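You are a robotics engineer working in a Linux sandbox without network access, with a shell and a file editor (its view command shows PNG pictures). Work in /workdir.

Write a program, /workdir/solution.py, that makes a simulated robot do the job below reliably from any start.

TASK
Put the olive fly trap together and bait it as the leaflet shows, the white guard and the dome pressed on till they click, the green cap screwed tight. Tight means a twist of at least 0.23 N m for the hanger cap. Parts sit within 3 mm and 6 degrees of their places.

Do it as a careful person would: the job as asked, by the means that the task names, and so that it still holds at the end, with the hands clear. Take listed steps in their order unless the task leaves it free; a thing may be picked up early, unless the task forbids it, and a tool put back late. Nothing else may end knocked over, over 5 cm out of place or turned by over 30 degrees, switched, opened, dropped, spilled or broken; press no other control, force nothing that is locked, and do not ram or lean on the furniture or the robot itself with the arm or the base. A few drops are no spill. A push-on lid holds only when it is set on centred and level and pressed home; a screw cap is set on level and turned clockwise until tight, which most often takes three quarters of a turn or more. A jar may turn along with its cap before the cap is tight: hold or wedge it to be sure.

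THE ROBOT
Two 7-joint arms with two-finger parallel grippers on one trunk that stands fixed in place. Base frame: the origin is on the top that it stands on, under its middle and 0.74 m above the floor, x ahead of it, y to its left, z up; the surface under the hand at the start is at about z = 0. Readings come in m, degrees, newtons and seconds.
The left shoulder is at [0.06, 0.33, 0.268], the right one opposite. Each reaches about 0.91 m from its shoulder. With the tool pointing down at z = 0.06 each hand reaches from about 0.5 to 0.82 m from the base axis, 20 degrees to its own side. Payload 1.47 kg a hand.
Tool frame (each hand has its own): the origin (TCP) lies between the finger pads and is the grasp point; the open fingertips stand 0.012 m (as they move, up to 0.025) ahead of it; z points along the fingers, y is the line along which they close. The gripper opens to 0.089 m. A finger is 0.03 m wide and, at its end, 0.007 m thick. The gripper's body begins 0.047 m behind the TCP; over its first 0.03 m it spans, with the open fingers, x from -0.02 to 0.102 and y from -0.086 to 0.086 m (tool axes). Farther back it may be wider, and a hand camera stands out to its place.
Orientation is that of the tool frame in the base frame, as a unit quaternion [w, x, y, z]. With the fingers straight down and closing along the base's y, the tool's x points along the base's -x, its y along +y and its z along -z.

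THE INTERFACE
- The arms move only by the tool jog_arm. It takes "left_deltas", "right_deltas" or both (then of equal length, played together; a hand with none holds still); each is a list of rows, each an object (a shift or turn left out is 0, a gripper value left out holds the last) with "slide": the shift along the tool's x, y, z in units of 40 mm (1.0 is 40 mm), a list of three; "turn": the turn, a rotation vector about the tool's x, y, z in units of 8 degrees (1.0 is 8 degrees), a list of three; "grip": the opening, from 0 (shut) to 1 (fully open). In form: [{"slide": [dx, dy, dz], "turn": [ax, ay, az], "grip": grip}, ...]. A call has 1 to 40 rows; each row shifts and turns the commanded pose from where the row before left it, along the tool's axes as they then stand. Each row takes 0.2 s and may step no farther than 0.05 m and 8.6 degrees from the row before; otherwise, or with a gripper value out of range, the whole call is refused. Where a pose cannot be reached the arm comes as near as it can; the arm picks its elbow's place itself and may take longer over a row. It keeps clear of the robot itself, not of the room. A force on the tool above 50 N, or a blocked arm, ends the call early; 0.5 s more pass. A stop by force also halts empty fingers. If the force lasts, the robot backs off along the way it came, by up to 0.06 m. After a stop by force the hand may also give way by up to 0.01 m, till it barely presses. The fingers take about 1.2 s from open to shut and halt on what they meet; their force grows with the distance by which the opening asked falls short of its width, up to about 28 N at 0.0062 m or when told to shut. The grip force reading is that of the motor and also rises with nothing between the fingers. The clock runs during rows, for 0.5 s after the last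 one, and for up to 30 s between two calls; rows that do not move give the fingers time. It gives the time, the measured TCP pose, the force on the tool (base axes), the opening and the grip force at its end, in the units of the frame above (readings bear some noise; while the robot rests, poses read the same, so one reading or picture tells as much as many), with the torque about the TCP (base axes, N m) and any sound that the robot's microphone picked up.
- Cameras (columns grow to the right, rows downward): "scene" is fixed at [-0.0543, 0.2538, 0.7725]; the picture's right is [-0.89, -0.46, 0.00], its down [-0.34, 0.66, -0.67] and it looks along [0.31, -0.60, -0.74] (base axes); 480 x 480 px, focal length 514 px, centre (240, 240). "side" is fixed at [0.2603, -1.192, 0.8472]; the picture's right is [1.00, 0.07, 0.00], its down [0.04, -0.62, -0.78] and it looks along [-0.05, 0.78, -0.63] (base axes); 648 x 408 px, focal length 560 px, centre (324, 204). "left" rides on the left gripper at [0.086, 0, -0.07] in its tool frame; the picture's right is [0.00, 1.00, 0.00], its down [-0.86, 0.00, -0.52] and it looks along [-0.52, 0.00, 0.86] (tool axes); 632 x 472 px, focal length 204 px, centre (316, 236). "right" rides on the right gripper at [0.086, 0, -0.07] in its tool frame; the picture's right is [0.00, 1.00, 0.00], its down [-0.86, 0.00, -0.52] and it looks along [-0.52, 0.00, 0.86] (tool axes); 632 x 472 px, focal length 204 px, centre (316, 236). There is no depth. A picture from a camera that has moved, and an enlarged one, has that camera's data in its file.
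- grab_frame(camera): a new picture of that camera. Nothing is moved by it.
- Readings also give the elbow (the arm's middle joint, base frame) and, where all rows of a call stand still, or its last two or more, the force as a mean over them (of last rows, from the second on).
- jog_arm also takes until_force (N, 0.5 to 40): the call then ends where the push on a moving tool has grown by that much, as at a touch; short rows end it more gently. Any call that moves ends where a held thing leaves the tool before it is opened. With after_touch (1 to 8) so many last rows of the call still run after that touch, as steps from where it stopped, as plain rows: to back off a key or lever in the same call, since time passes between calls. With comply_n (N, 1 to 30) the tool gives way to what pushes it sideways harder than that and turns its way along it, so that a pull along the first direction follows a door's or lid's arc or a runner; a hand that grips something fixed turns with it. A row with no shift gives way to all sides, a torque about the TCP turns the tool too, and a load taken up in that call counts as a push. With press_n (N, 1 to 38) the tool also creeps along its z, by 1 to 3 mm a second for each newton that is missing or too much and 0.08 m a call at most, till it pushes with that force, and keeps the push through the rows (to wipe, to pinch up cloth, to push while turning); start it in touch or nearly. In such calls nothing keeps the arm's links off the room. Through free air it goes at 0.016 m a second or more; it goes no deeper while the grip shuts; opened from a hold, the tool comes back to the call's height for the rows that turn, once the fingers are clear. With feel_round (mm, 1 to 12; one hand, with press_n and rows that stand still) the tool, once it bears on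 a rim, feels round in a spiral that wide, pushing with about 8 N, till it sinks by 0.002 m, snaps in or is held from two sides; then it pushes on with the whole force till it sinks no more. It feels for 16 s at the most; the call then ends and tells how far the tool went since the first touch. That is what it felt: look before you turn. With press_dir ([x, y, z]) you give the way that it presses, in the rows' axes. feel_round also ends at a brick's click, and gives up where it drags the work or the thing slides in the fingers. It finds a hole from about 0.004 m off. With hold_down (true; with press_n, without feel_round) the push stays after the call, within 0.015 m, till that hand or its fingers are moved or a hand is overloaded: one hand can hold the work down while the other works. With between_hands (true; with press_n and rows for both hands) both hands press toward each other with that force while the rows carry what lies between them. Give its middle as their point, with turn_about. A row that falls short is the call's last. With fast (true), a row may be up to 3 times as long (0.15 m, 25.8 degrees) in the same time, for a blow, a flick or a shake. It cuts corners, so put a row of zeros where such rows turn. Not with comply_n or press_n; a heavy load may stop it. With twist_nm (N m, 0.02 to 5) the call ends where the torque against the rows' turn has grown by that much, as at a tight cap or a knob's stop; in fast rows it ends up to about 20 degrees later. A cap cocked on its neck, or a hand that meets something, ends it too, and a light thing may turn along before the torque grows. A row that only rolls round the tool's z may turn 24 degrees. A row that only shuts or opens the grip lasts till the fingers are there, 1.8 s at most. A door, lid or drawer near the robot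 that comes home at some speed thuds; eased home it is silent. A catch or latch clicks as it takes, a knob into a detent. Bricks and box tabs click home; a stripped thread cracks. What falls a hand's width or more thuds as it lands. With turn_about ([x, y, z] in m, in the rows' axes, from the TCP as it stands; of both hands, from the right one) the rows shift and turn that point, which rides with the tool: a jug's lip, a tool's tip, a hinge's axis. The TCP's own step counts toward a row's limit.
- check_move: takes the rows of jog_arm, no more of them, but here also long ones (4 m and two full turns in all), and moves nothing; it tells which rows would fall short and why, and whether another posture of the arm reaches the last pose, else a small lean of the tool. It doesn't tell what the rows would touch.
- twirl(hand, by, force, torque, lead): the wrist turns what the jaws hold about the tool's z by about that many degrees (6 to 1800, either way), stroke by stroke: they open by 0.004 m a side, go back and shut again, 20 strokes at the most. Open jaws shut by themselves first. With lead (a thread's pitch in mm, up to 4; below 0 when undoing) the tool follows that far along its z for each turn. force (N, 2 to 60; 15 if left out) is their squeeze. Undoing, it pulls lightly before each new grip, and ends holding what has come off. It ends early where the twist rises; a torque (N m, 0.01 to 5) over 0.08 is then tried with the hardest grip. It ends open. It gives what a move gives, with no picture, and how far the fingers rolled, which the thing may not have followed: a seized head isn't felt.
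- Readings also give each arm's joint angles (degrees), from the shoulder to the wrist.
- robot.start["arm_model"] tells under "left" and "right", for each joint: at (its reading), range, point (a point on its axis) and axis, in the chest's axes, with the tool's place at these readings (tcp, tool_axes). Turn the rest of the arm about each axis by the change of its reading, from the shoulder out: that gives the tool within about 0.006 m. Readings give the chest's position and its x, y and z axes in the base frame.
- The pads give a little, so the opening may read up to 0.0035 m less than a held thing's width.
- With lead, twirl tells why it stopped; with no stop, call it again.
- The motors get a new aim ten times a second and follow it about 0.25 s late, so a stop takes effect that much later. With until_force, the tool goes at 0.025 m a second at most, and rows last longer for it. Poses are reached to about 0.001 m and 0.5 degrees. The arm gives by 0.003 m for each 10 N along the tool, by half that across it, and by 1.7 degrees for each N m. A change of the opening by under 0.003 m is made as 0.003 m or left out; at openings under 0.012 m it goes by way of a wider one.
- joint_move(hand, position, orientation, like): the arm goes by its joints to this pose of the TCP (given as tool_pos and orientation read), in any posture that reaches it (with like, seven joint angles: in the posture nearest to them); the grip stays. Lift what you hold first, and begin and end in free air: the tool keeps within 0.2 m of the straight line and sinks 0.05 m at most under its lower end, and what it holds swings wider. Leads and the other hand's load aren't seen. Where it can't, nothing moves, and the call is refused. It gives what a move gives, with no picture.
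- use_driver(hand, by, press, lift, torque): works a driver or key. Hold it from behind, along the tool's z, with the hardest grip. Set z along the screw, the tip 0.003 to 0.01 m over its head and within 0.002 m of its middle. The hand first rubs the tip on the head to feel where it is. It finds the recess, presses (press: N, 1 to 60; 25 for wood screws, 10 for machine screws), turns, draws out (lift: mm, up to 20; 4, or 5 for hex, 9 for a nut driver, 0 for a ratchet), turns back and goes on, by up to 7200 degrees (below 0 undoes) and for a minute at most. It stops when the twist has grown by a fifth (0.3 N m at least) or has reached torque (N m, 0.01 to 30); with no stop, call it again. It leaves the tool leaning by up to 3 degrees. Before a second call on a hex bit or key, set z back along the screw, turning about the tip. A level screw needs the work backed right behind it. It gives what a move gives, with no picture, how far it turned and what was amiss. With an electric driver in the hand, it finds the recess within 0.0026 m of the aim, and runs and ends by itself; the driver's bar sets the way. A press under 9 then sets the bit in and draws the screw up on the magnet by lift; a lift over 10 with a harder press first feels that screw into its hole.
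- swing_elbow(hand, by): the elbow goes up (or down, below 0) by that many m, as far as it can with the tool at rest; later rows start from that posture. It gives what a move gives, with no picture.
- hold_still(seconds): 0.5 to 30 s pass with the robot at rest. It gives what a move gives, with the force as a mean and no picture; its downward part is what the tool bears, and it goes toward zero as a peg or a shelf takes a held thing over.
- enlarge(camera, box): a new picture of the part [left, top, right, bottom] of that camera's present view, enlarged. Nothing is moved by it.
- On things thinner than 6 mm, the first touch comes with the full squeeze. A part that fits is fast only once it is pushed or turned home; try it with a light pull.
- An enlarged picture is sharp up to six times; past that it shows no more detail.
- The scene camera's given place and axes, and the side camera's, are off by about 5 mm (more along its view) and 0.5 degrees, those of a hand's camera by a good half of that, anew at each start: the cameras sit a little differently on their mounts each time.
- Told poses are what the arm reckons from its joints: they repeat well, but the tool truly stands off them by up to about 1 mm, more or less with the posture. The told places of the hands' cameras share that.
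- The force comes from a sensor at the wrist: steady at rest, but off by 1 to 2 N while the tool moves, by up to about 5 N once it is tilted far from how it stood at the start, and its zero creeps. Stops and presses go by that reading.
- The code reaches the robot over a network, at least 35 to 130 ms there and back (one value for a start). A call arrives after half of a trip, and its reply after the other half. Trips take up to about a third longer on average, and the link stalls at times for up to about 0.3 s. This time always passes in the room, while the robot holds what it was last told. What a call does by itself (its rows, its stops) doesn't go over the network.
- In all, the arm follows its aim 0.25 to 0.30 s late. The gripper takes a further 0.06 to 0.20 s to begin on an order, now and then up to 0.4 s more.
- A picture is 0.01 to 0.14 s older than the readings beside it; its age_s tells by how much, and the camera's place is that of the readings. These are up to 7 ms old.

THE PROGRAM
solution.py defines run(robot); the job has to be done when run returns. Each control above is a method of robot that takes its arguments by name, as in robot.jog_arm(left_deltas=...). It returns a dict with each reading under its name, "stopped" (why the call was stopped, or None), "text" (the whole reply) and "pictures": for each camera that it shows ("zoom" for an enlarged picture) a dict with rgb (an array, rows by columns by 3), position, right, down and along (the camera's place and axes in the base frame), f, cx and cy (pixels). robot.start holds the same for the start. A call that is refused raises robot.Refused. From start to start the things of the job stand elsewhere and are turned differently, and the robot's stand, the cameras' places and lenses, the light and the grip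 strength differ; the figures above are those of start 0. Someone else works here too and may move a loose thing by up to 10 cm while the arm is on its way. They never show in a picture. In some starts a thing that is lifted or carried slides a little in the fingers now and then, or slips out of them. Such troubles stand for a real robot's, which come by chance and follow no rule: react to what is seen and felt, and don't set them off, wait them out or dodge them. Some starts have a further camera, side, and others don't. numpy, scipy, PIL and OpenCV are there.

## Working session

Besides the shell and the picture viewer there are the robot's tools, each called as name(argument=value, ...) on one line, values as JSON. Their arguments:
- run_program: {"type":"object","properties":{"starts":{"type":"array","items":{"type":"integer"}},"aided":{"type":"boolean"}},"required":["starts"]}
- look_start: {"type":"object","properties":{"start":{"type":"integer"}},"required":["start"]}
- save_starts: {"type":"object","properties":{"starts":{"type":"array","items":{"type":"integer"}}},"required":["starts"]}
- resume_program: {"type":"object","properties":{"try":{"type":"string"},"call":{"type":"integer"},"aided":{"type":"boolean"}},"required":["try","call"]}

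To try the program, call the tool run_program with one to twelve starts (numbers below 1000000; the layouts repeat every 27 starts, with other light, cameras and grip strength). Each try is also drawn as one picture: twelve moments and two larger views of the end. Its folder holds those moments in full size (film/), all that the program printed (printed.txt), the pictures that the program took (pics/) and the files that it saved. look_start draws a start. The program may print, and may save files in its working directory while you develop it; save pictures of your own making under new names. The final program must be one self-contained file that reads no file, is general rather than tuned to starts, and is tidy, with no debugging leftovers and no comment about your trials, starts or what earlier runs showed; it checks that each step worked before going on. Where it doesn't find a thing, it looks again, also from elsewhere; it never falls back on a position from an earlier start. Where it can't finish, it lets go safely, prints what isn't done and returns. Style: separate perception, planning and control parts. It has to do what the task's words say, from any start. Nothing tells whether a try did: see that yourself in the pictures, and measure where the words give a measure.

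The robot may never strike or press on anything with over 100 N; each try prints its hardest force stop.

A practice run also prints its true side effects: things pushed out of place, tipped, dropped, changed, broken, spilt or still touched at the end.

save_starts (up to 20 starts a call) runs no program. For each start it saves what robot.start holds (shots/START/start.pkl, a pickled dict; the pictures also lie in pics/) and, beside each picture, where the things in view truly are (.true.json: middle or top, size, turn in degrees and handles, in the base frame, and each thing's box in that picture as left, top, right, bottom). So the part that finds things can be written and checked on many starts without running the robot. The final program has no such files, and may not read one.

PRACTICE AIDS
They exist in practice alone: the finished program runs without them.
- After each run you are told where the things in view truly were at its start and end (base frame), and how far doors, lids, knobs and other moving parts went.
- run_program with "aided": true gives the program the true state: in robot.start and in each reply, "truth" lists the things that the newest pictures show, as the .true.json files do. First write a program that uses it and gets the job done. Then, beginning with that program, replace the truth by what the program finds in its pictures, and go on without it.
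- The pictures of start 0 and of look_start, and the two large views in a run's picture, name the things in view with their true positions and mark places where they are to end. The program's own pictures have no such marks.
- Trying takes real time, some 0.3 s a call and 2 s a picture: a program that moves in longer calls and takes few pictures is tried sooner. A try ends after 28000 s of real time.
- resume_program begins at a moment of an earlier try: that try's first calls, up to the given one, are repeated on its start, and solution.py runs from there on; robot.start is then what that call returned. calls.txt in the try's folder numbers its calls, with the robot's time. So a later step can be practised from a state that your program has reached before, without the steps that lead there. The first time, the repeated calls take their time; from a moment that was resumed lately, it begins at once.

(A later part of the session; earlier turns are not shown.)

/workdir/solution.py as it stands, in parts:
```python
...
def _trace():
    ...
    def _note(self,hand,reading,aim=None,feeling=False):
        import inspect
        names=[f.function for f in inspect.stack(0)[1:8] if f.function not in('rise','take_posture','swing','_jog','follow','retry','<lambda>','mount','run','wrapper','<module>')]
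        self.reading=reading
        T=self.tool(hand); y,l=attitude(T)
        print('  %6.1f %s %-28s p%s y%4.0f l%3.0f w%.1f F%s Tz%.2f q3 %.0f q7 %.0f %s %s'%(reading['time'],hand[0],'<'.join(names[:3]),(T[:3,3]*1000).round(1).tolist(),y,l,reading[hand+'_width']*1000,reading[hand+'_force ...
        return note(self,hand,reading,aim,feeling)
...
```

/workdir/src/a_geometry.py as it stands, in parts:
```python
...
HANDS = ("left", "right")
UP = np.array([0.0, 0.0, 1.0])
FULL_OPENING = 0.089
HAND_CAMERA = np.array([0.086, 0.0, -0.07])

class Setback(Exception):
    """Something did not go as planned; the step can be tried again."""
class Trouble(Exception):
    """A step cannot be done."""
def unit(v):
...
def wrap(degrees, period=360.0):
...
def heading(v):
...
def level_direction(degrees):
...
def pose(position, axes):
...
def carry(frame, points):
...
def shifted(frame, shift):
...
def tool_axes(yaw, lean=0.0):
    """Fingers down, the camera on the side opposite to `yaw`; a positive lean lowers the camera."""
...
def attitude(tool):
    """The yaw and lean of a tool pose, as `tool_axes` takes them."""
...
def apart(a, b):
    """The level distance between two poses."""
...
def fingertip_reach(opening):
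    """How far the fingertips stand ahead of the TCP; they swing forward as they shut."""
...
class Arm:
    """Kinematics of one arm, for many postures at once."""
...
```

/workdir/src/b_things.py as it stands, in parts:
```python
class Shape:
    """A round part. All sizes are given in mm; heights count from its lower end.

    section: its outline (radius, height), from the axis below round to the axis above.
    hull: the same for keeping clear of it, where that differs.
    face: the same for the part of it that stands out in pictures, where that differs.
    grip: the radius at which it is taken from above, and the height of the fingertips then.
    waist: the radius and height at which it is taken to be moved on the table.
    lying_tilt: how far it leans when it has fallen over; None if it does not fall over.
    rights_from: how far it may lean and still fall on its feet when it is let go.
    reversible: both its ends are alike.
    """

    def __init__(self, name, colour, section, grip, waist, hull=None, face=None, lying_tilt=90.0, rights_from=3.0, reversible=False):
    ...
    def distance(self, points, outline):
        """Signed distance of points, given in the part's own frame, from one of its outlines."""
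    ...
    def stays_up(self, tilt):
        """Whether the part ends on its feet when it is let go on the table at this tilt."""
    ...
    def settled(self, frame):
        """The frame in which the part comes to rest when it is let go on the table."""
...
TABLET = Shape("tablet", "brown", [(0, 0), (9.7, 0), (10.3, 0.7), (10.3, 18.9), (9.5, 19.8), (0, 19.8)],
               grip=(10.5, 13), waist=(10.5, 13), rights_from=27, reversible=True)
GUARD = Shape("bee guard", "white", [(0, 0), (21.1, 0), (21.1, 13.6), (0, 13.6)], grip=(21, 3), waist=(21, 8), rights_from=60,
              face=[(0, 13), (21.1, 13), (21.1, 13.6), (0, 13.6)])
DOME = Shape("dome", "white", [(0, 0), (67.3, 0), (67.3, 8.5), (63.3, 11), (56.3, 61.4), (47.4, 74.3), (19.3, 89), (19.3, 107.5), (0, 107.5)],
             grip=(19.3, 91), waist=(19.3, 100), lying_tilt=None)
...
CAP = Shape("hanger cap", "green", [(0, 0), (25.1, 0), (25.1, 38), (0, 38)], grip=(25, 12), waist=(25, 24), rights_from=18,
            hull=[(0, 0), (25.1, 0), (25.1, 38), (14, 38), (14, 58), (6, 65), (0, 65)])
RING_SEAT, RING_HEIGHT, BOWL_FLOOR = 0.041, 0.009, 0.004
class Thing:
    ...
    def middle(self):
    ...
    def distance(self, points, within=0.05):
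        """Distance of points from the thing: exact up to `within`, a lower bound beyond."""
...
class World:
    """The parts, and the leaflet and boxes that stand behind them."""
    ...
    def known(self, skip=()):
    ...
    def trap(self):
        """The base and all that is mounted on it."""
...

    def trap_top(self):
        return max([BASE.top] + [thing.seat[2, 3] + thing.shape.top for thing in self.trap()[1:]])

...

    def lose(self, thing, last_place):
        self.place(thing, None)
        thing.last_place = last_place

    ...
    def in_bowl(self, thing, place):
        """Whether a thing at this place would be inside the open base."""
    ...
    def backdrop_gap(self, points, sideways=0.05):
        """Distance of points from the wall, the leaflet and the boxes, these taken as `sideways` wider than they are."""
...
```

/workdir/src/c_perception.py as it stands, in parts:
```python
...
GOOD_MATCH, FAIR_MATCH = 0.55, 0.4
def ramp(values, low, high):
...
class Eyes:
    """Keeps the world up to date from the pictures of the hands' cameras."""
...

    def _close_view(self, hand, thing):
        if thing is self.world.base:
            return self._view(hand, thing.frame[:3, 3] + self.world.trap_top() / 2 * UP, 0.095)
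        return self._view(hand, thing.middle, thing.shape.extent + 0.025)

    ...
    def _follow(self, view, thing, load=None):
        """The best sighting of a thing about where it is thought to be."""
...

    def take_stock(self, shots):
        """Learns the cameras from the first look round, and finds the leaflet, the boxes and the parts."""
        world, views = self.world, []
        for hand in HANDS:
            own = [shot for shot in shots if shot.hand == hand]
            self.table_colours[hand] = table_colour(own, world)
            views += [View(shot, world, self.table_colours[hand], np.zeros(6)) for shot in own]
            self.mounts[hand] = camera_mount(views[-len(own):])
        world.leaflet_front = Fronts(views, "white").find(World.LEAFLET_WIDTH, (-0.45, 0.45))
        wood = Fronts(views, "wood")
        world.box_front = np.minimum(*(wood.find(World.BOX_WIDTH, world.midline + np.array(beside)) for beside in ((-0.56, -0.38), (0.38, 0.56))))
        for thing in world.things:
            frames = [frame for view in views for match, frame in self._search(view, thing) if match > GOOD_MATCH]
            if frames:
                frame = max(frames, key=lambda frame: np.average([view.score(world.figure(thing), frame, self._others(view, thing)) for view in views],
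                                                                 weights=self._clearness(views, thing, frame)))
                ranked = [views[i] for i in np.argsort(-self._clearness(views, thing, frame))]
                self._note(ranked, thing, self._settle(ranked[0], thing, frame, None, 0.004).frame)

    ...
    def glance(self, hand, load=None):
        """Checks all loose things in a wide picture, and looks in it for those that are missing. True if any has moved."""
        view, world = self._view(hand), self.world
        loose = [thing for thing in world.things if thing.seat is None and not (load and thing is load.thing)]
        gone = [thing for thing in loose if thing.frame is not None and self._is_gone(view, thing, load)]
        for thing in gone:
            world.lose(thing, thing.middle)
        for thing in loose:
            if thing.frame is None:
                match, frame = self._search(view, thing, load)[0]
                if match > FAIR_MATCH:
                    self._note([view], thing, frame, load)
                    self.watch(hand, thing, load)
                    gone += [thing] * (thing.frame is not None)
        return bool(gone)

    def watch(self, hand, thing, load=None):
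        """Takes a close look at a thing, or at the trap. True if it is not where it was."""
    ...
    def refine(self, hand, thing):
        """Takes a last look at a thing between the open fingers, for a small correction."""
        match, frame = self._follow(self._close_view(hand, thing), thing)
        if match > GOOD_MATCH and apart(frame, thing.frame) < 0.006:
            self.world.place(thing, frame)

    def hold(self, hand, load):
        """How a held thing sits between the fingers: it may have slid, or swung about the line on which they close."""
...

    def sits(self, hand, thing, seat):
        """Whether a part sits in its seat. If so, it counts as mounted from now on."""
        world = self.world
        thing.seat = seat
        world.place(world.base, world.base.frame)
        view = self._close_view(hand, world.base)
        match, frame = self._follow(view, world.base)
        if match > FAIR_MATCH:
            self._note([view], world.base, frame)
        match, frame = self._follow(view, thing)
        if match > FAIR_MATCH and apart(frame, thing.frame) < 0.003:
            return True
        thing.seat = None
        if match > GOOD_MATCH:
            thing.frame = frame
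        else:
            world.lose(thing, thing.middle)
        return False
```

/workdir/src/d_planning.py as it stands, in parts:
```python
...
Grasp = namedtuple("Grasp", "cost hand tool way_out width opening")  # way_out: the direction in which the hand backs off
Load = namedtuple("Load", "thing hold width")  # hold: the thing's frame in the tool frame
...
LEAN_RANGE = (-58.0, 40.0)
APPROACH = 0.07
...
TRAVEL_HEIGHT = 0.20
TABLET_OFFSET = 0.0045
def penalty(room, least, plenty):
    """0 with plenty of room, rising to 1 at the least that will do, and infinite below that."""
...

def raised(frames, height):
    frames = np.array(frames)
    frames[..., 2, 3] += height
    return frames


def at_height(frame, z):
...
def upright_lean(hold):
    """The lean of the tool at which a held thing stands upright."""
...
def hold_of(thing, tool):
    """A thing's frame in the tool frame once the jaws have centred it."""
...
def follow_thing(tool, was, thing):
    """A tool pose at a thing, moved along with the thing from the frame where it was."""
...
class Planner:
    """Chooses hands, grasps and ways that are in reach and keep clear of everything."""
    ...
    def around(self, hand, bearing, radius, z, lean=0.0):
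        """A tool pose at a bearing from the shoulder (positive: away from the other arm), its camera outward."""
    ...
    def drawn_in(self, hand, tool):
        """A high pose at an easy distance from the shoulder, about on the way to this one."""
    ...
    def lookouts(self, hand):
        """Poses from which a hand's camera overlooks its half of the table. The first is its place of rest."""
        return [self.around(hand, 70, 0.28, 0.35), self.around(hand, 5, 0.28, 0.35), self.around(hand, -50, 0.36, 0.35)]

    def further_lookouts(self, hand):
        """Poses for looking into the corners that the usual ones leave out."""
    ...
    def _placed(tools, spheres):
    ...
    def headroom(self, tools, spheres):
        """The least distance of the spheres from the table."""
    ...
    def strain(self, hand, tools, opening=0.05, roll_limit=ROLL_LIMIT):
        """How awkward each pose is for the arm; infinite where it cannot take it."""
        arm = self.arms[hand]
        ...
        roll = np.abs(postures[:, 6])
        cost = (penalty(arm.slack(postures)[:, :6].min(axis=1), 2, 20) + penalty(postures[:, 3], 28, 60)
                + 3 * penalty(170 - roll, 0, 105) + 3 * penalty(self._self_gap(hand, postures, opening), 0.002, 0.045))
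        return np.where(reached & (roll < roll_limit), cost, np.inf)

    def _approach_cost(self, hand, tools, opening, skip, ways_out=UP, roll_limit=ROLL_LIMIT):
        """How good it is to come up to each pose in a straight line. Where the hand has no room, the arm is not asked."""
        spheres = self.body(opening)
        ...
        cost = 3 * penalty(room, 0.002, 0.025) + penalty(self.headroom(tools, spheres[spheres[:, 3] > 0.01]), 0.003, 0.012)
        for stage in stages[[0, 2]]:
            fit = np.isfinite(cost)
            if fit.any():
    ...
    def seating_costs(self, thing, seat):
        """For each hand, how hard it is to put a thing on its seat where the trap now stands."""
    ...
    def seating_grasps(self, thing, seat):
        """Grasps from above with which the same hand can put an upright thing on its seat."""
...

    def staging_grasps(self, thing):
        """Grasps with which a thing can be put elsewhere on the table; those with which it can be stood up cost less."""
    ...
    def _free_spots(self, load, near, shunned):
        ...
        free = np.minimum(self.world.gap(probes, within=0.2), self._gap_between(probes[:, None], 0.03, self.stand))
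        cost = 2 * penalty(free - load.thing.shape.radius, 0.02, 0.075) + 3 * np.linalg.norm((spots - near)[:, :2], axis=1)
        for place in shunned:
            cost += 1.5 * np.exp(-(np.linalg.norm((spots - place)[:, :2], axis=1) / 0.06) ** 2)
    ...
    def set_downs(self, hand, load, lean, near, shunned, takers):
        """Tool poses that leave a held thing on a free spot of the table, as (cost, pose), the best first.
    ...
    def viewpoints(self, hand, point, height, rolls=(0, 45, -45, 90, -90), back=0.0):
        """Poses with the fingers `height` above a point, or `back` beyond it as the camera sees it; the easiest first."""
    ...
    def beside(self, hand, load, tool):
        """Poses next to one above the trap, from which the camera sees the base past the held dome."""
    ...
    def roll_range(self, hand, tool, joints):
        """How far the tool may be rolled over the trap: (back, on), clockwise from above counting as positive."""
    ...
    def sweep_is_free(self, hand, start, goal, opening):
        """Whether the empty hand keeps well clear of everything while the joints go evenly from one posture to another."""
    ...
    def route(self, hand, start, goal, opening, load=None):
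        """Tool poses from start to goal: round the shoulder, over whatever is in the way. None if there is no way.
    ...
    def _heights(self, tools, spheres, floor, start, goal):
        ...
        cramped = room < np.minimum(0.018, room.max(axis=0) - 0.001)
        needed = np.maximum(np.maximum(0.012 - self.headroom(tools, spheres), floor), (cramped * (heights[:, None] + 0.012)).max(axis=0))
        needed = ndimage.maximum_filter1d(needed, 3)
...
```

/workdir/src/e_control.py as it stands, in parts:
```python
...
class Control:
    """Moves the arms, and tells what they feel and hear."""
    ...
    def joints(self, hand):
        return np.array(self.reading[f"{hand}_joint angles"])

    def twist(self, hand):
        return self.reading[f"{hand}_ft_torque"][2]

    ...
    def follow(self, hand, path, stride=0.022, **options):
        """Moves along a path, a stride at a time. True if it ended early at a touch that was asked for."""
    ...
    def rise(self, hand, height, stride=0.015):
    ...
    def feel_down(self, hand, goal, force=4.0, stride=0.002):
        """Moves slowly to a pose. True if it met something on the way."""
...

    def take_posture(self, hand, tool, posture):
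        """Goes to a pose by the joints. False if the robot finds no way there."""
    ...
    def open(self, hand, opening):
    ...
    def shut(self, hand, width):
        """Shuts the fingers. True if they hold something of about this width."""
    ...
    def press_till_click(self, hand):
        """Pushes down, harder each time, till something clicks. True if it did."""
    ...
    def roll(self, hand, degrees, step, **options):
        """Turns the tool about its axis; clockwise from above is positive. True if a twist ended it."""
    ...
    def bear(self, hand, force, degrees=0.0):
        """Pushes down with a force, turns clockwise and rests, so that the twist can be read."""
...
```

```bash
cd /workdir && cp -r src src_old && cat > src/f_job.py <<'E'


# ======================================================================================
# The job
# ======================================================================================

TRIES = 16
TIGHT, TIGHT_ENOUGH = 0.33, 0.27
NUDGES = [(0, 0), (0, 0), (0.8, 0), (-0.8, 0), (0, 0.8), (0, -0.8), (1.6, 0), (-1.6, 0)]


class Step:
    """A part and its seat, which lies `across` from the middle of the base.

    The heights are those of the part's lower end over the table: where it meets what takes it (entry), where
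    the hand aims to leave it (aim), the highest at which it has found its way in (accept), and its last (home).
    """

    def __init__(self, thing, across, entry, aim, accept, home):
        self.thing, self.shape, self.seat = thing, thing.shape, pose([across, 0.0, home], np.eye(3))
        self.entry, self.aim, self.accept, self.home = entry, aim, accept, home
        self.fastened = self.shape not in (GUARD, DOME, CAP)
        self.tried, self.returns = [], 0


class Job:
    """The steps of the leaflet, each checked before the next."""

    def __init__(self, robot):
        start = robot.start
        chest = pose(start["chest position"], np.array(start["chest axes"]).T)
        arms = {hand: Arm(start["arm_model"][hand], chest) for hand in HANDS}
        self.world = world = World()
        self.control = Control(robot)
        self.planner = Planner(arms, world)
        self.eyes = Eyes(robot, self.control, arms, world)
        self.hand = self.load = None
        self.steps = [Step(world.tablets[0], RING_SEAT, 0.010, 0.002, 0.0083, BOWL_FLOOR),
                      Step(world.tablets[1], -RING_SEAT, 0.010, 0.002, 0.0083, BOWL_FLOOR),
                      Step(world.guard, 0.0, 0.042, 0.030, 0.0375, 0.033),
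                      Step(world.dome, 0.0, 0.042, 0.027, 0.0345, 0.030),
                      Step(world.cage, 0.0, 0.138, 0.101, 0.112, 0.104),
                      Step(world.lure, 0.0, 0.151, 0.120, 0.135, 0.108),
                      Step(world.cap, 0.0, 0.141, 0.128, 0.1345, 0.126)]

    @property
    def step(self):
        return self.steps[0]

    @property
    def tool(self):
        return self.control.tool(self.hand)

    def run(self):
        try:
            self.retry("looking the table over", self.survey)
            while self.steps:
                self.retry(self.step.shape.name, self.mount)
                self.steps.pop(0)
        except Trouble as trouble:
            print(f"Stopped: {trouble}. Not done: {', '.join(step.shape.name for step in self.steps)}.")
        self.withdraw()
        if not self.steps:
            print("The trap is put together and baited.")

    def retry(self, name, action):
        """Repeats an action till it reports that it is done."""
        for _ in range(TRIES):
            try:
                if action():
                    return
            except Setback as setback:
                print(f"{name}: {setback}")
                self.regain()
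        raise Trouble(f"{name} did not work out")

    def mount(self):
        """One go at the present step. False if something only got to a better place on the table."""
        step = self.step
        if step.thing.seat is not None:
            self.come_back()
            if step.fastened:
                return True
        elif not self.bring():
            return False
        if step.shape is CAP:
            self.screw_tight()
        if self.load:
            self.let_go(0.0045 if step.shape is TABLET else 0.012)
        if not step.fastened:
            self.press_home()
        self.control.follow(self.hand, [at_height(self.tool, step.home + step.shape.top + 0.055)], 0.012)
        if not self.eyes.sits(self.hand, step.thing, 0.003):
            raise Setback("it does not show in its place")
        return True

    # ---- getting about ----

    def way_to(self, goal, then=(), opening=None):
        """A route to a pose that the robot can follow, as well as the poses after it; or None."""
        path = self.planner.route(self.hand, self.tool, goal, opening or self.control.opening(self.hand), self.load)
        return path if path and self.control.can_follow(self.hand, [*path, *then]) else None

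    def travel(self, goal):
        """Takes a route to a pose. False if there is none."""
        path = self.way_to(goal)
        if path:
            self.control.follow(self.hand, path)
        return bool(path)

    def swing(self, goal):
        """Goes to a pose by the joints, which brings the elbow on top. False if the way is not free."""
        hand, control = self.hand, self.control
        posture = self.planner.posture(hand, goal)
        return (self.planner.sweep_is_free(hand, control.joints(hand), posture, control.opening(hand))
                and control.take_posture(hand, goal, posture))

    def leap(self, goal):
        """Swings the empty hand to a high pose if that takes quite another posture, by way of easier poses if need be."""
        hand, control = self.hand, self.control
        posture = self.planner.posture(hand, goal)
        alike = np.abs(control.joints(hand) - posture)[:3].max() < 20
        if self.load or alike or not self.planner.sweep_is_free(hand, posture, posture, control.opening(hand)):
            return False
        self.lift_to(max(TRAVEL_HEIGHT, goal[2, 3] - 0.1))
        for way_point in (self.planner.drawn_in(hand, self.tool), self.planner.drawn_in(hand, goal)):
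            if self.swing(goal):
                return True
            if not self.swing(way_point) and self.travel(way_point):
                self.swing(way_point)
        return self.swing(goal)

    def reach(self, goal):
        """Goes to a pose one way or the other. False if there is no way."""
        return self.leap(goal) or self.travel(goal)

    def rest(self):
        if self.hand:
            goal = self.planner.lookouts(self.hand)[0]
            if not self.reach(goal):
                self.lift_to(0.33)
                if not self.control.take_posture(self.hand, goal, self.planner.posture(self.hand, goal)):
                    raise Setback("the arm finds no way back")
            self.leap(goal)
            self.hand = None

    def use(self, hand):
        """One hand works at a time, while the other rests."""
        if hand != self.hand:
            self.rest()
            self.hand = hand

    def lift_to(self, z):
        for goal in (z, (z + self.tool[2, 3]) / 2):
            if goal > self.tool[2, 3] + 0.002 and self.control.can_follow(self.hand, [at_height(self.tool, goal)]):
                self.control.rise(self.hand, goal - self.tool[2, 3])
                return

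    def back_off(self):
        """Draws the empty hand away from the table: along its fingers where it can, then straight up."""
        path = [shifted(self.tool, -APPROACH * self.tool[:3, 2])]
        if self.tool[2, 3] < TRAVEL_HEIGHT - 0.05 and self.planner.route(self.hand, path[0], raised(path[0], 0.01), 0.05):
            if self.control.can_follow(self.hand, path):
                self.control.follow(self.hand, path, 0.015)
        self.lift_to(max(TRAVEL_HEIGHT, self.world.trap_top() + 0.05))

    def regain(self):
        """After a setback: notes what was lost, and gets the hand into free air."""
        if self.hand is None:
            return
        try:
            if self.load and self.load.thing.seat is not None:
                self.let_go(0.008)
            elif self.load and not self.control.held[self.hand]:
                self.world.lose(self.load.thing, self.tool[:3, 3])
                self.load = None
            if self.load:
                self.control.rise(self.hand, 0.015)
            else:
                self.back_off()
        except Setback as setback:
            print(f"backing off: {setback}")

    def withdraw(self):
        """Puts down what is held and takes the hands clear."""
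        for _ in range(4):
            try:
                if self.load:
                    self.set_down()
                self.rest()
                return
            except Setback as setback:
                print(f"withdrawing: {setback}")
                self.regain()

    # ---- looking ----

    def survey(self):
        """Takes both arms to their places of rest, and from there has each look over its half of the table."""
        for self.hand in HANDS:
            self.lift_to(0.35)
        self.hand = None
        waiting = sorted(HANDS, key=lambda hand: -abs(self.control.tool(hand)[1, 3]))
        for hand in waiting * 2:
            goal = self.planner.lookouts(hand)[0]
            if hand in waiting and self.control.take_posture(hand, goal, self.planner.posture(hand, goal)):
                waiting.remove(hand)
        if waiting:
            raise Setback("the arms find no way to their places of rest")
        shots = []
        for hand in HANDS:
            self.use(hand)
            self.control.open(hand, FULL_OPENING)
            shots += [self.eyes.shoot(hand) for lookout in self.planner.lookouts(hand) if self.reach(lookout)]
        self.eyes.take_stock(shots)
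        return True

    def missing(self):
        return [thing for thing in self.world.loose() if thing.frame is None and not (self.load and thing is self.load.thing)]

    def find_missing(self):
        """Looks from one place after another till it is known where all parts are."""
        for hand in [self.hand] if self.load else sorted(HANDS, key=lambda hand: hand != self.hand):
            if not self.missing():
                return
            self.use(hand)
            self.lift_to(0.27)
            places = [thing.last_place * [1, 1, 0] for thing in self.missing() if thing.last_place is not None]
            near = [tool for place in places for tool in self.planner.viewpoints(hand, place, 0.27, back=0.03)[:3]]
            for lookout in near + self.planner.lookouts(hand)[::-1] + self.planner.further_lookouts(hand):
                if self.missing() and self.reach(lookout):
                    self.eyes.glance(hand, self.load)
        for thing in (self.world.base, self.step.thing):
            if thing in self.missing():
                raise Setback(f"the {thing.shape.name} is nowhere to be seen")

    # ---- taking and leaving things ----

    def bring(self):
        """Takes a part and puts it on its seat. False if something only got to a better place on the table."""
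        step = self.step
        if not self.load or self.world.base in self.missing():
            self.find_missing()
        if not self.load:
            self.take_something()
        if self.load.thing is step.thing and self.insert():
            self.world.mount(step.thing, step.seat)
            return True
        self.set_down()
        return False

    def trap_stands_badly(self):
        """Whether the trap had better be moved before the next steps. That is easiest while the base is bare."""
        moves = sum(thing is self.world.base for thing, _ in self.step.tried)
        bare = len(self.world.trap()) == 1
        cost = max(min(self.planner.seating_costs(step.thing, step.seat).values()) for step in self.steps[:1 + bare])
        return cost > (1.2 if bare else 4.0) + 2 * moves or len(self.step.tried) > 6 and not moves

    def take_something(self):
        """Picks up the step's part; or the trap, if that stands badly; or what keeps the hands from the part."""
        part = self.step.thing
        for thing in [self.world.base] * self.trap_stands_badly() + [part] + self.world.neighbours(part):
            for grasp in self.grasps_for(thing):
                path = self.way_to_grasp(grasp)
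                if path:
                    return self.pick(thing, grasp, path)
        raise Setback("no hand can take it where it is")

    def grasps_for(self, thing):
        """Grasps in the order in which to try them: first those that lead straight to the seat, last those like ones tried before."""
        step, planner = self.step, self.planner

        def ranked(grasps, count):
            before = [grasp for tried, grasp in step.tried if tried is thing]
            grasps = sorted((grasp._replace(cost=grasp.cost + 0.8 * sum(are_alike(grasp, other) for other in before)) for grasp in grasps),
                            key=lambda grasp: grasp.cost)[:count]
            return sorted(grasps, key=lambda grasp: (grasp.cost // 2, grasp.hand != grasps[0].hand))

        if thing.shape is TABLET and self.world.in_bowl(thing, thing.middle):
            yield from ranked(planner.bowl_grasps(thing), 4)
            return
        if thing is step.thing:
            yield from ranked([grasp for grasp in planner.seating_grasps(thing, step.seat) if grasp.cost < 3.0 + len(step.tried)], 12)
        yield from ranked(planner.staging_grasps(thing), 60)

    def way_to_grasp(self, grasp):
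        """Gets the hand ready, and returns its route to a pose above the grasp; None if the robot cannot carry the grasp out."""
        self.use(grasp.hand)
        entry = shifted(grasp.tool, APPROACH * grasp.way_out)
        above = at_height(entry, max(TRAVEL_HEIGHT, entry[2, 3]))
        self.leap(above)
        return self.way_to(above, [entry, grasp.tool], grasp.opening) or self.way_to(entry, [grasp.tool], grasp.opening)

    def pick(self, thing, grasp, path):
        """Comes up to a thing, looking again on the way, and grips it."""
        hand, control, was = self.hand, self.control, thing.frame
        control.open(hand, grasp.opening)
        control.follow(hand, path)
        if self.eyes.glance(hand):
            raise Setback("things are not where they were")
        self.step.tried.append((thing, grasp))
        clear = max(0.035, (thing.middle[2] + thing.shape.top / 2 + 0.04 - grasp.tool[2, 3]) / grasp.way_out[2])
        entry, hover = (shifted(grasp.tool, length * grasp.way_out) for length in (APPROACH, min(clear, APPROACH)))
        control.follow(hand, [follow_thing(tool, was, thing) for tool in (entry, hover)])
        if self.eyes.watch(hand, thing):
            raise Setback("it is not where it was")
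        control.follow(hand, [follow_thing(shifted(hover, -0.005 * grasp.way_out), was, thing)])
        if control.feel_down(hand, follow_thing(grasp.tool, was, thing), stride=0.004):
            raise Setback("the fingers met something")
        self.eyes.refine(hand, thing)
        goal = follow_thing(grasp.tool, was, thing)
        if np.linalg.norm(goal[:3, 3] - self.tool[:3, 3]) > 0.0008:
            control.follow(hand, [goal])
        if not control.shut(hand, grasp.width):
            control.open(hand, max(grasp.opening, control.opening(hand) + 0.008))
            raise Setback("the fingers did not close on it as they should")
        self.load = Load(thing, hold_of(thing, self.tool), grasp.width)
        self.world.place(thing, None)

    def let_go(self, spare):
        """Opens the fingers. A part that is on the trap has told by its place in the hand where the trap is."""
        load, base = self.load, self.world.base
        if load.thing.seat is not None:
            self.world.place(base, shifted(base.frame, (self.tool @ load.hold - load.thing.frame)[:3, 3] * [1, 1, 0]))
        self.load = None
        self.control.open(self.hand, load.width + spare)

    def review_load(self):
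        self.load = self.load._replace(hold=self.eyes.hold(self.hand, self.load))

    def choose_set_down(self):
        """A pose that leaves what is held on the table, upright if that can be done, and the route to just above it."""
        load, step = self.load, self.step
        takers = HANDS
        if load.thing is step.thing and self.world.base.frame is not None:
            takers = [hand for hand, cost in self.planner.seating_costs(step.thing, step.seat).items() if cost < 3] or HANDS
        grasps = [grasp for thing, grasp in step.tried if thing is load.thing]
        upright = float(np.clip(upright_lean(load.hold), *LEAN_RANGE))
        leans = [upright] * load.thing.shape.stays_up(upright - upright_lean(load.hold)) + [attitude(grasps[-1].tool)[1]]
        for lean in leans:
            spots = self.planner.set_downs(self.hand, load, lean, self.tool[:3, 3], [grasp.tool[:3, 3] for grasp in grasps], takers)
            for _, tool in spots[:90:3]:
                path = self.way_to(raised(tool, 0.015), [tool])
                if path:
                    return tool, path
        raise Setback("there is no spot to put it down on")

    def set_down(self):
        """Leaves what is held on a free spot of the table."""
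        hand, thing = self.hand, self.load.thing
        tool, path = self.choose_set_down()
        self.control.follow(hand, path)
        self.review_load()
        yaw, lean = attitude(tool)
        if abs(upright_lean(self.load.hold) - lean) < 25:
            lean = np.clip(upright_lean(self.load.hold), LEAN_RANGE[0] - 2, LEAN_RANGE[1] + 2)
        self.control.follow(hand, [pose(self.tool[:3, 3], tool_axes(yaw, lean))])
        self.control.feel_down(hand, raised(self.tool, -0.03))
        self.world.place(thing, thing.shape.settled(self.tool @ self.load.hold))
        self.let_go(0.012)
        self.back_off()

    # ---- putting things together ----

    def line_up(self):
        """Brings what is held over its seat, and returns the pose that would seat it; None if that cannot be done."""
        hand, step, planner = self.hand, self.step, self.planner
        above = self.world.trap_top() + 0.012 - step.home
        for _ in range(4):
            placings = [tool for _, tool in planner.placings(hand, self.load, step.seat)[:8]]
            tool = next((tool for tool in placings if self.way_to(raised(tool, above), [tool])), None)
            if tool is None:
                return None
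            stops = planner.beside(hand, self.load, raised(tool, above)) if step.shape is DOME else [raised(tool, above)]
            if not any(map(self.reach, stops)):
                return None
            self.review_load()
            if not self.eyes.watch(hand, self.world.base, self.load):
                yaw = attitude(tool)[0]
                tool = min((tool for _, tool in planner.placings(hand, self.load, step.seat)),
                           key=lambda tool: abs(wrap(attitude(tool)[0] - yaw)), default=None)
                if tool is not None:
                    self.control.follow(hand, [raised(tool, above)], 0.012)
                return tool
            if self.world.base.frame is None:
                break
        raise Setback("the trap is not where it was")

    def insert(self):
        """Lowers what is held into its seat, feeling for the way in. False if that does not work the way it is held."""
        hand, step = self.hand, self.step
        for nudge in NUDGES:
            tool = self.line_up()
            if tool is None:
                return False
            tool = shifted(tool, tool[:3, :2] @ nudge * [0.001, 0.001, 0])
            for height, stride in ((step.entry + 0.006, 0.004), (step.entry + 0.002, 0.002), (step.aim, 0.002)):
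                if self.control.feel_down(hand, raised(tool, height - step.home), stride=stride):
                    break
            if (self.tool @ self.load.hold)[2, 3] < step.accept:
                return True
            self.control.rise(hand, 0.01)
        return False

    def come_back(self):
        """Returns to the trap after a setback, from another side each time, and makes sure that the part is still on it."""
        step, world = self.step, self.world
        self.find_missing()
        costs = self.planner.seating_costs(step.thing, step.seat)
        self.use(min(HANDS, key=lambda hand: costs[hand]))
        self.control.open(self.hand, 0.065)
        step.returns += 1
        lookouts = self.planner.viewpoints(self.hand, world.base.frame[:3, 3], world.trap_top() + 0.08)
        if not any(map(self.reach, lookouts[step.returns % 3:] + lookouts)):
            raise Setback("there is no way back to the trap")
        if self.eyes.watch(self.hand, world.base):
            raise Setback("the trap is not where it was")
        stuck = not step.fastened and step.shape is not CAP and step.returns % 3 == 0
        if stuck or not self.eyes.sits(self.hand, step.thing, 0.003 if step.fastened else 0.008):
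            step.thing.seat, step.fastened = None, step.shape not in (GUARD, DOME, CAP)
            self.eyes.watch(self.hand, step.thing)
            raise Setback("it has to be put on again")

    def press_home(self):
        """Presses the part on the trap down with the fingertips, till it clicks."""
        hand, step, opening = self.hand, self.step, 0.025
        top = step.home + step.shape.height + fingertip_reach(opening)
        goal = pose([*step.thing.frame[:2, 3], top], tool_axes(attitude(self.tool)[0]))
        self.control.follow(hand, [at_height(self.tool, top + 0.014)], 0.012)
        self.control.open(hand, opening)
        self.control.follow(hand, [raised(goal, 0.01)])
        if not self.control.feel_down(hand, raised(goal, -0.004), force=3) or self.tool[2, 3] > top + 0.006:
            raise Setback("it does not lie ready to be pressed")
        step.fastened = self.control.press_till_click(hand)
        if not step.fastened:
            raise Setback("it did not click")

    def grip_cap(self, z):
        """Grips the cap on the trap anew, turned back as far as there is room, with the TCP at this height."""
        hand, cap, width = self.hand, self.step.thing, 2 * CAP.grip_radius
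        if self.load:
            self.let_go(0.011)
        goal = pose([*cap.frame[:2, 3], z], tool_axes(attitude(self.tool)[0]))
        self.control.follow(hand, [at_height(goal, max(z, self.tool[2, 3]) + 0.006)])
        self.control.roll(hand, self.planner.roll_range(hand, goal, self.control.joints(hand))[0] - 0.01, 22)
        self.control.feel_down(hand, pose(goal[:3, 3], tool_axes(attitude(self.tool)[0])), stride=0.004)
        if not self.control.shut(hand, width):
            self.control.open(hand, width + 0.012)
            raise Setback("the cap is not between the fingers")
        self.load = Load(cap, pose([0, 0, self.tool[2, 3] - self.step.home], tool_axes(0)), width)

    def screw_tight(self):
        """Runs the cap down its thread, then tightens it with the palm on its loop, which keeps the trap from turning along."""
        hand, step, control = self.hand, self.step, self.control
        for _ in range(8):
            stroke = self.planner.roll_range(hand, self.tool, control.joints(hand))[1] if self.load else 0.0
            if stroke > 10 and control.roll(hand, stroke, 16, press_n=11, twist_nm=0.11):
                break
            self.grip_cap(step.home + CAP.grip_height + 0.003 + fingertip_reach(2 * CAP.grip_radius))
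        palm_on_loop = step.home + CAP.top - PALM_DEPTH
        for force in (30, 36, 36):
            self.grip_cap(palm_on_loop + 0.001)
            control.bear(hand, force)
            slack, twists = control.twist(hand), []
            while len(twists) < 2 or len(twists) < 10 and min(twists[-2:]) < TIGHT:
                control.bear(hand, force, 5.0)
                twists.append(control.twist(hand) - max(slack, 0.0))
            step.fastened = np.mean(twists[-2:]) > TIGHT_ENOUGH and self.tool[2, 3] < palm_on_loop + 0.002
            if step.fastened:
                print(f"The cap took a twist of {np.mean(twists[-2:]):.2f} N m.")
                return
        raise Setback("it is not down and tight")


def run(robot):
    Job(robot).run()
E
python - <<'E'
def edit(p,pairs):
    s=open(p).read()
    for a,b in pairs:
        assert s.count(a)==1,(p,s.count(a),a); s=s.replace(a,b)
    open(p,'w').write(s)
edit('/workdir/src/a_geometry.py',[('FULL_OPENING = 0.089\n','FULL_OPENING, PALM_DEPTH = 0.089, 0.047\n')])
edit('/workdir/src/b_things.py',[('''    def trap_top(self):''','''    def loose(self):
        return [thing for thing in self.things if thing.seat is None]

    def neighbours(self, thing):
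        """The loose things that stand close to a thing, the nearest first."""
        gaps = {other: other.distance(thing.middle[None], 0.2)[0] for other in self.known([thing]) if other.seat is None}
        return sorted((other for other in gaps if gaps[other] < thing.shape.extent + 0.07), key=gaps.get)

    def trap_top(self):'''),
('''    def lose(self, thing, last_place):''','''    def mount(self, thing, seat):
        thing.seat, thing.frame = seat, self.base.frame @ seat

    def lose(self, thing, last_place):''')])
s=open('/workdir/src/c_perception.py').read()
a=s.index('    def sits(')
s=s[:a]+'''    def sits(self, hand, thing, play):
        """Whether a part that was put on the trap shows in its seat, to within some play."""
        base = self.world.base
        view = self._close_view(hand, base)
        match, frame = self._follow(view, base)
        if match > FAIR_MATCH:
            self._note([view], base, frame)
        match, frame = self._follow(view, thing)
        return match > (0.3 if thing.shape is TABLET else FAIR_MATCH) and apart(frame, thing.frame) < play
'''
open('/workdir/src/c_perception.py','w').write(s)
edit('/workdir/src/c_perception.py',[
('''        loose = [thing for thing in world.things if thing.seat is None and not (load and thing is load.thing)]''','''        loose = [thing for thing in world.loose() if not (load and thing is load.thing)]'''),
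('''        """Takes a last look at a thing between the open fingers, for a small correction."""
        match, frame = self._follow(self._close_view(hand, thing), thing)
        if match > GOOD_MATCH and apart(frame, thing.frame) < 0.006:
            self.world.place(thing, frame)
''','''        """Takes a last look at a thing between the open fingers, for a small correction. A flat view tells too little."""
        if unit(carry(self.control.tool(hand), HAND_CAMERA) - thing.middle)[2] > 0.35:
            match, frame = self._follow(self._close_view(hand, thing), thing)
            if match > GOOD_MATCH and apart(frame, thing.frame) < 0.006:
                self.world.place(thing, frame)
''')])
edit('/workdir/src/d_planning.py',[
('self.around(hand, 70, 0.28, 0.35), self.around(hand, 5,','self.around(hand, 70, 0.35, 0.35), self.around(hand, 5,'),
('''def raised(frames''','''def are_alike(grasp, other):
    return grasp.hand == other.hand and np.abs(grasp.tool - other.tool).max() < 0.3 and apart(grasp.tool, other.tool) < 0.015


def raised(frames'''),
('''        cost = (penalty(arm.slack(postures)[:, :6].min(axis=1), 2, 20) + penalty(postures[:, 3], 28, 60)
''','''        cost = (penalty(arm.slack(postures)[:, :6].min(axis=1), 2, 20) + penalty(postures[:, 3], 28, 60)
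                + 2 * penalty(np.abs(postures[:, 5]), 12, 45)
'''),
('''        """How good it is to come up to each pose in a straight line. Where the hand has no room, the arm is not asked."""''',
'''        """How good it is to come up to each pose in a straight line, with a free view. Where the hand has no room, the arm is not asked."""'''),
('''        for stage in stages[[0, 2]]:''','''        cost += ramp(-self.world.backdrop_gap(self._placed(tools, HAND_CAMERA[None])[:, 0] * [1, 1, 0]), -0.02, 0.02)
        for stage in stages[[0, 2]]:'''),
('''    def staging_grasps(self, thing):''','''    def bowl_grasps(self, tablet):
        """Grasps for a tablet that has fallen into the base, where the fingers only just fit between the funnel and the wall."""
        centre, width = self.world.base.frame[:3, 3], 2 * TABLET.grip_radius
        bearing = heading(tablet.middle - centre)
        tips = BOWL_FLOOR + TABLET.grip_height if tablet.tilt < 20 else RING_HEIGHT + 0.002
        place = centre + (RING_SEAT - TABLET_OFFSET) * level_direction(bearing) + (tips + fingertip_reach(width)) * UP
        tools = np.array([pose(place, tool_axes(bearing + flip)) for flip in (0, 180)])
        return [Grasp(cost, hand, tool, UP, width, width + 0.007) for hand in HANDS
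                for cost, tool in zip(self._approach_cost(hand, tools, width, [tablet] + self.world.trap(), roll_limit=160), tools)
                if np.isfinite(cost)]

    def staging_grasps(self, thing):'''),
('''        cost = 2 * penalty(free - load.thing.shape.radius, 0.02, 0.075) + 3 * np.linalg.norm((spots - near)[:, :2], axis=1)
''','''        cost = (2 * penalty(free - load.thing.shape.radius, 0.02, 0.075) + 3 * np.linalg.norm((spots - near)[:, :2], axis=1)
                + 2 * penalty(self.world.backdrop_gap(probes) - load.thing.shape.radius, 0.035, 0.11))
'''),
('np.maximum(0.012 - self.headroom(tools, spheres), floor)','np.maximum(0.025 - self.headroom(tools, spheres), floor)'),
])
E
cat > dev/trace.py <<'E'


import pickle
LOG=[]; TRACE=open('trace.txt','w')
def _trace():
    import time,inspect,builtins
    global print
    def print(*a,**k):
        builtins.print(*a,**k); builtins.print(*a,file=TRACE,flush=True)
    def tr(*a): builtins.print(*a,file=TRACE,flush=True)
    def stack(n=3): return '<'.join([f.function for f in inspect.stack(0)[2:10] if f.function not in('rise','take_posture','swing','_jog','follow','retry','<lambda>','run','wrapper','<module>','travel','reach','_view','_close_view','<listcomp>')][:n])
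    note=Control._note
    def _note(self,hand,reading,aim=None,feeling=False):
        self.reading=reading
        T=self.tool(hand); y,l=attitude(T); q=reading[hand+'_joint angles']
        tr('  %6.1f %s %-28s p%s y%4.0f l%3.0f w%.1f F%s Tz%.2f q3 %.0f q6 %.0f q7 %.0f %s %s'%(reading['time'],hand[0],stack(),(T[:3,3]*1000).round(1).tolist(),y,l,reading[hand+'_width']*1000,reading[hand+'_force'],reading[hand+'_ft_torque'][2],q[2],q[5],q[6],(reading.get('stopped') or '')[:90],{k:str(v)[:100] for k,v in reading.items() if k=='heard' or 'reach' in k} or ''))
        return note(self,hand,reading,aim,feeling)
    Control._note=_note
    cf=Control.can_follow
    def can_follow(self,hand,path):
        real=self.robot.check_move; got=[]
        class P:
            Refused=self.robot.Refused
            def check_move(s,**kw):
                r=real(**kw); got.append(r['text']); return r
        robot=self.robot; self.robot=P()
        try: ok=cf(self,hand,path)
        finally: self.robot=robot
        if not ok: tr('   CANNOT',hand,path[-1][:3,3].round(3),np.round(attitude(path[-1])),(got or ['refused'])[0][:230].replace('\n',' '))
        return ok
    Control.can_follow=can_follow
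    def state(w): return dict(frames=[None if t.frame is None else t.frame.copy() for t in w.things],seats=[t.seat for t in w.things])
    shoot=Eyes.shoot
    def shoot2(s,hand,point=None,radius=None):
        shot=shoot(s,hand,point,radius); p=dict(shot.picture); p['png']=cv2.imencode('.jpg',p.pop('rgb'),[1,97])[1]
        LOG.append(dict(tag='survey',hand=hand,pic=p,time=s.control.reading['time'],tools={h:s.control.tool(h) for h in HANDS},openings={h:s.control.opening(h) for h in HANDS},joints={h:s.control.joints(h) for h in HANDS},**state(s.world)))
        return shot
    Eyes.shoot=shoot2
    def wrap_eye(name):
        f=getattr(Eyes,name)
        def wrapper(s,*a):
            n=len(LOG); before=state(s.world); r=f(s,*a); w=s.world
            th=next((x for x in a if isinstance(x,Thing)),None); ld=next((x for x in a if isinstance(x,Load)),None)
            if len(LOG)>n: LOG[n].update(tag=name,thing=th and w.things.index(th),load=ld and (w.things.index(ld.thing),ld.hold,ld.width),result=r,after=state(w))
            ch=[]
            for t,b in zip(w.things,before['frames']):
                if t.seat is not None or (b is None and t.frame is None): continue
                if t.frame is None: ch.append(t.shape.name+' LOST')
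                elif b is None: ch.append('%s at %s tilt %.0f h %.0f'%(t.shape.name,(t.middle*1000).round().tolist(),t.tilt,heading(t.frame[:3,2 if t.tilt>20 else 0])))
                elif b is not t.frame and np.abs(b-t.frame).max()>1e-6: ch.append('%s %s turn %.0f'%(t.shape.name,((t.middle-carry(b,t.shape.middle))*1000).round(1).tolist(),np.degrees(Rotation.from_matrix(b[:3,:3].T@t.frame[:3,:3]).magnitude())))
            if name=='hold': r2='same' if r is ld.hold else 'CHANGED %s lean %.0f'%(((carry(r,ld.thing.shape.middle)-carry(ld.hold,ld.thing.shape.middle))*1000).round(1).tolist(),upright_lean(r)-upright_lean(ld.hold))
            else: r2=r
            tr('     #%d %s %s -> %s  %s'%(n,name,(th or (ld and ld.thing)).shape.name if th or ld else '',r2,'; '.join(ch)))
            if name=='take_stock': STOCK.update(colours=s.table_colours,mounts=s.mounts,leaflet=w.leaflet_front,boxes=w.box_front,after=state(w))
            return r
        setattr(Eyes,name,wrapper)
    for name in('glance','watch','refine','hold','sits','take_stock'): wrap_eye(name)
STOCK={}
_trace()
def run(robot):
    import time; t=time.time()
    try: Job(robot).run()
    finally:
        pickle.dump(dict(log=LOG,stock=STOCK,start={k:v for k,v in robot.start.items() if k!='pictures'}),open('log.pkl','wb')); print('real',round(time.time()-t),'cpu',round(time.process_time()),'pictures',len(LOG))
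E
cat > mk.sh <<'E'
cat src/a_geometry.py src/b_things.py src/c_perception.py src/d_planning.py src/e_control.py src/f_job.py $1 > solution.py
python -m py_compile solution.py && (python -m pyflakes solution.py 2>/dev/null; true)
E
sh mk.sh dev/trace.py; python -c "import pyflakes" 
```

```text
Traceback (most recent call last):
  File "<string>", line 1, in <module>
    import pyflakes
ModuleNotFoundError: No module named 'pyflakes'
```

run_program(starts=[0,1])

```text
start 0: the program ran to its end; ended at 447 s after 315 calls; force stops 0; side effects: none; picture: runs/024_start0/film.png
truly, at the start (base frame, m): fly trap base middle [0.275, -0.156, 0.021], turned -170.0 degrees; bait tablet middle [0.2, -0.392, 0.01], turned 172.0 degrees; bait tablet middle [0.157, -0.182, 0.01], turned -30.0 degrees; lure cage middle [0.411, -0.123, 0.024], turned -59.0 degrees; scent lure middle [0.354, -0.051, 0.026], turned 86.0 degrees; bee guard middle [0.274, -0.001, 0.007], turned -111.0 degrees; trap dome middle [0.332, -0.349, 0.054], turned 179.0 degrees; hanger cap middle [0.251, -0.485, 0.025], turned 7.0 degrees; fly trap leaflet middle [0.577, -0.208, 0.133], turned -88.0 degrees; right harvest box middle [0.59, -0.64, 0.038], turned -88.0 degrees
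truly, at the end (base frame, m): fly trap base middle [0.295, -0.156, 0.021], turned 152.0 degrees; bait tablet middle [0.258, -0.138, 0.014], turned -39.0 degrees; bait tablet middle [0.329, -0.174, 0.014], turned 4.0 degrees; lure cage middle [0.294, -0.156, 0.128], turned -86.0 degrees; scent lure middle [0.293, -0.157, 0.134], turned 41.0 degrees; bee guard middle [0.295, -0.156, 0.04], turned -131.0 degrees; trap dome middle [0.295, -0.156, 0.084], turned -128.0 degrees; hanger cap middle [0.295, -0.156, 0.159], turned -53.0 degrees; drain plate middle [0.15, 0.889, 0.006], turned 0.0 degrees
The cap took a twist of 0.36 N m.
The trap is put together and baited.
real 511 cpu 45 pictures 59

start 1: the program ran to its end; ended at 477 s after 323 calls; force stops 0; side effects: none; picture: runs/024_start1/film.png
truly, at the start (base frame, m): fly trap base middle [0.356, 0.278, 0.021], turned -134.0 degrees; bait tablet middle [0.233, 0.265, 0.01], turned -92.0 degrees; bait tablet middle [0.306, 0.483, 0.01], turned 102.0 degrees; lure cage middle [0.359, 0.535, 0.024], turned 123.0 degrees; scent lure middle [0.234, 0.152, 0.026], turned 109.0 degrees; bee guard middle [0.334, 0.125, 0.007], turned 169.0 degrees; trap dome middle [0.126, 0.118, 0.054], turned -176.0 degrees; hanger cap middle [0.266, -0.22, 0.025], turned 12.0 degrees; fly trap leaflet middle [0.59, 0.181, 0.133], turned -84.0 degrees; left harvest box middle [0.59, 0.64, 0.038], turned -92.0 degrees; right harvest box middle [0.59, -0.24, 0.038], turned -88.0 degrees
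truly, at the end (base frame, m): fly trap base middle [0.367, 0.28, 0.021], turned 124.0 degrees; bait tablet middle [0.389, 0.248, 0.014], turned -177.0 degrees; bait tablet middle [0.343, 0.314, 0.014], turned 16.0 degrees; lure cage middle [0.366, 0.281, 0.128], turned 96.0 degrees; scent lure middle [0.365, 0.281, 0.134], turned 62.0 degrees; bee guard middle [0.367, 0.28, 0.04], turned -53.0 degrees; trap dome middle [0.367, 0.28, 0.084], turned 97.0 degrees; hanger cap middle [0.367, 0.28, 0.158], turned -152.0 degrees
The cap took a twist of 0.40 N m.
The trap is put together and baited.
real 550 cpu 53 pictures 59
```

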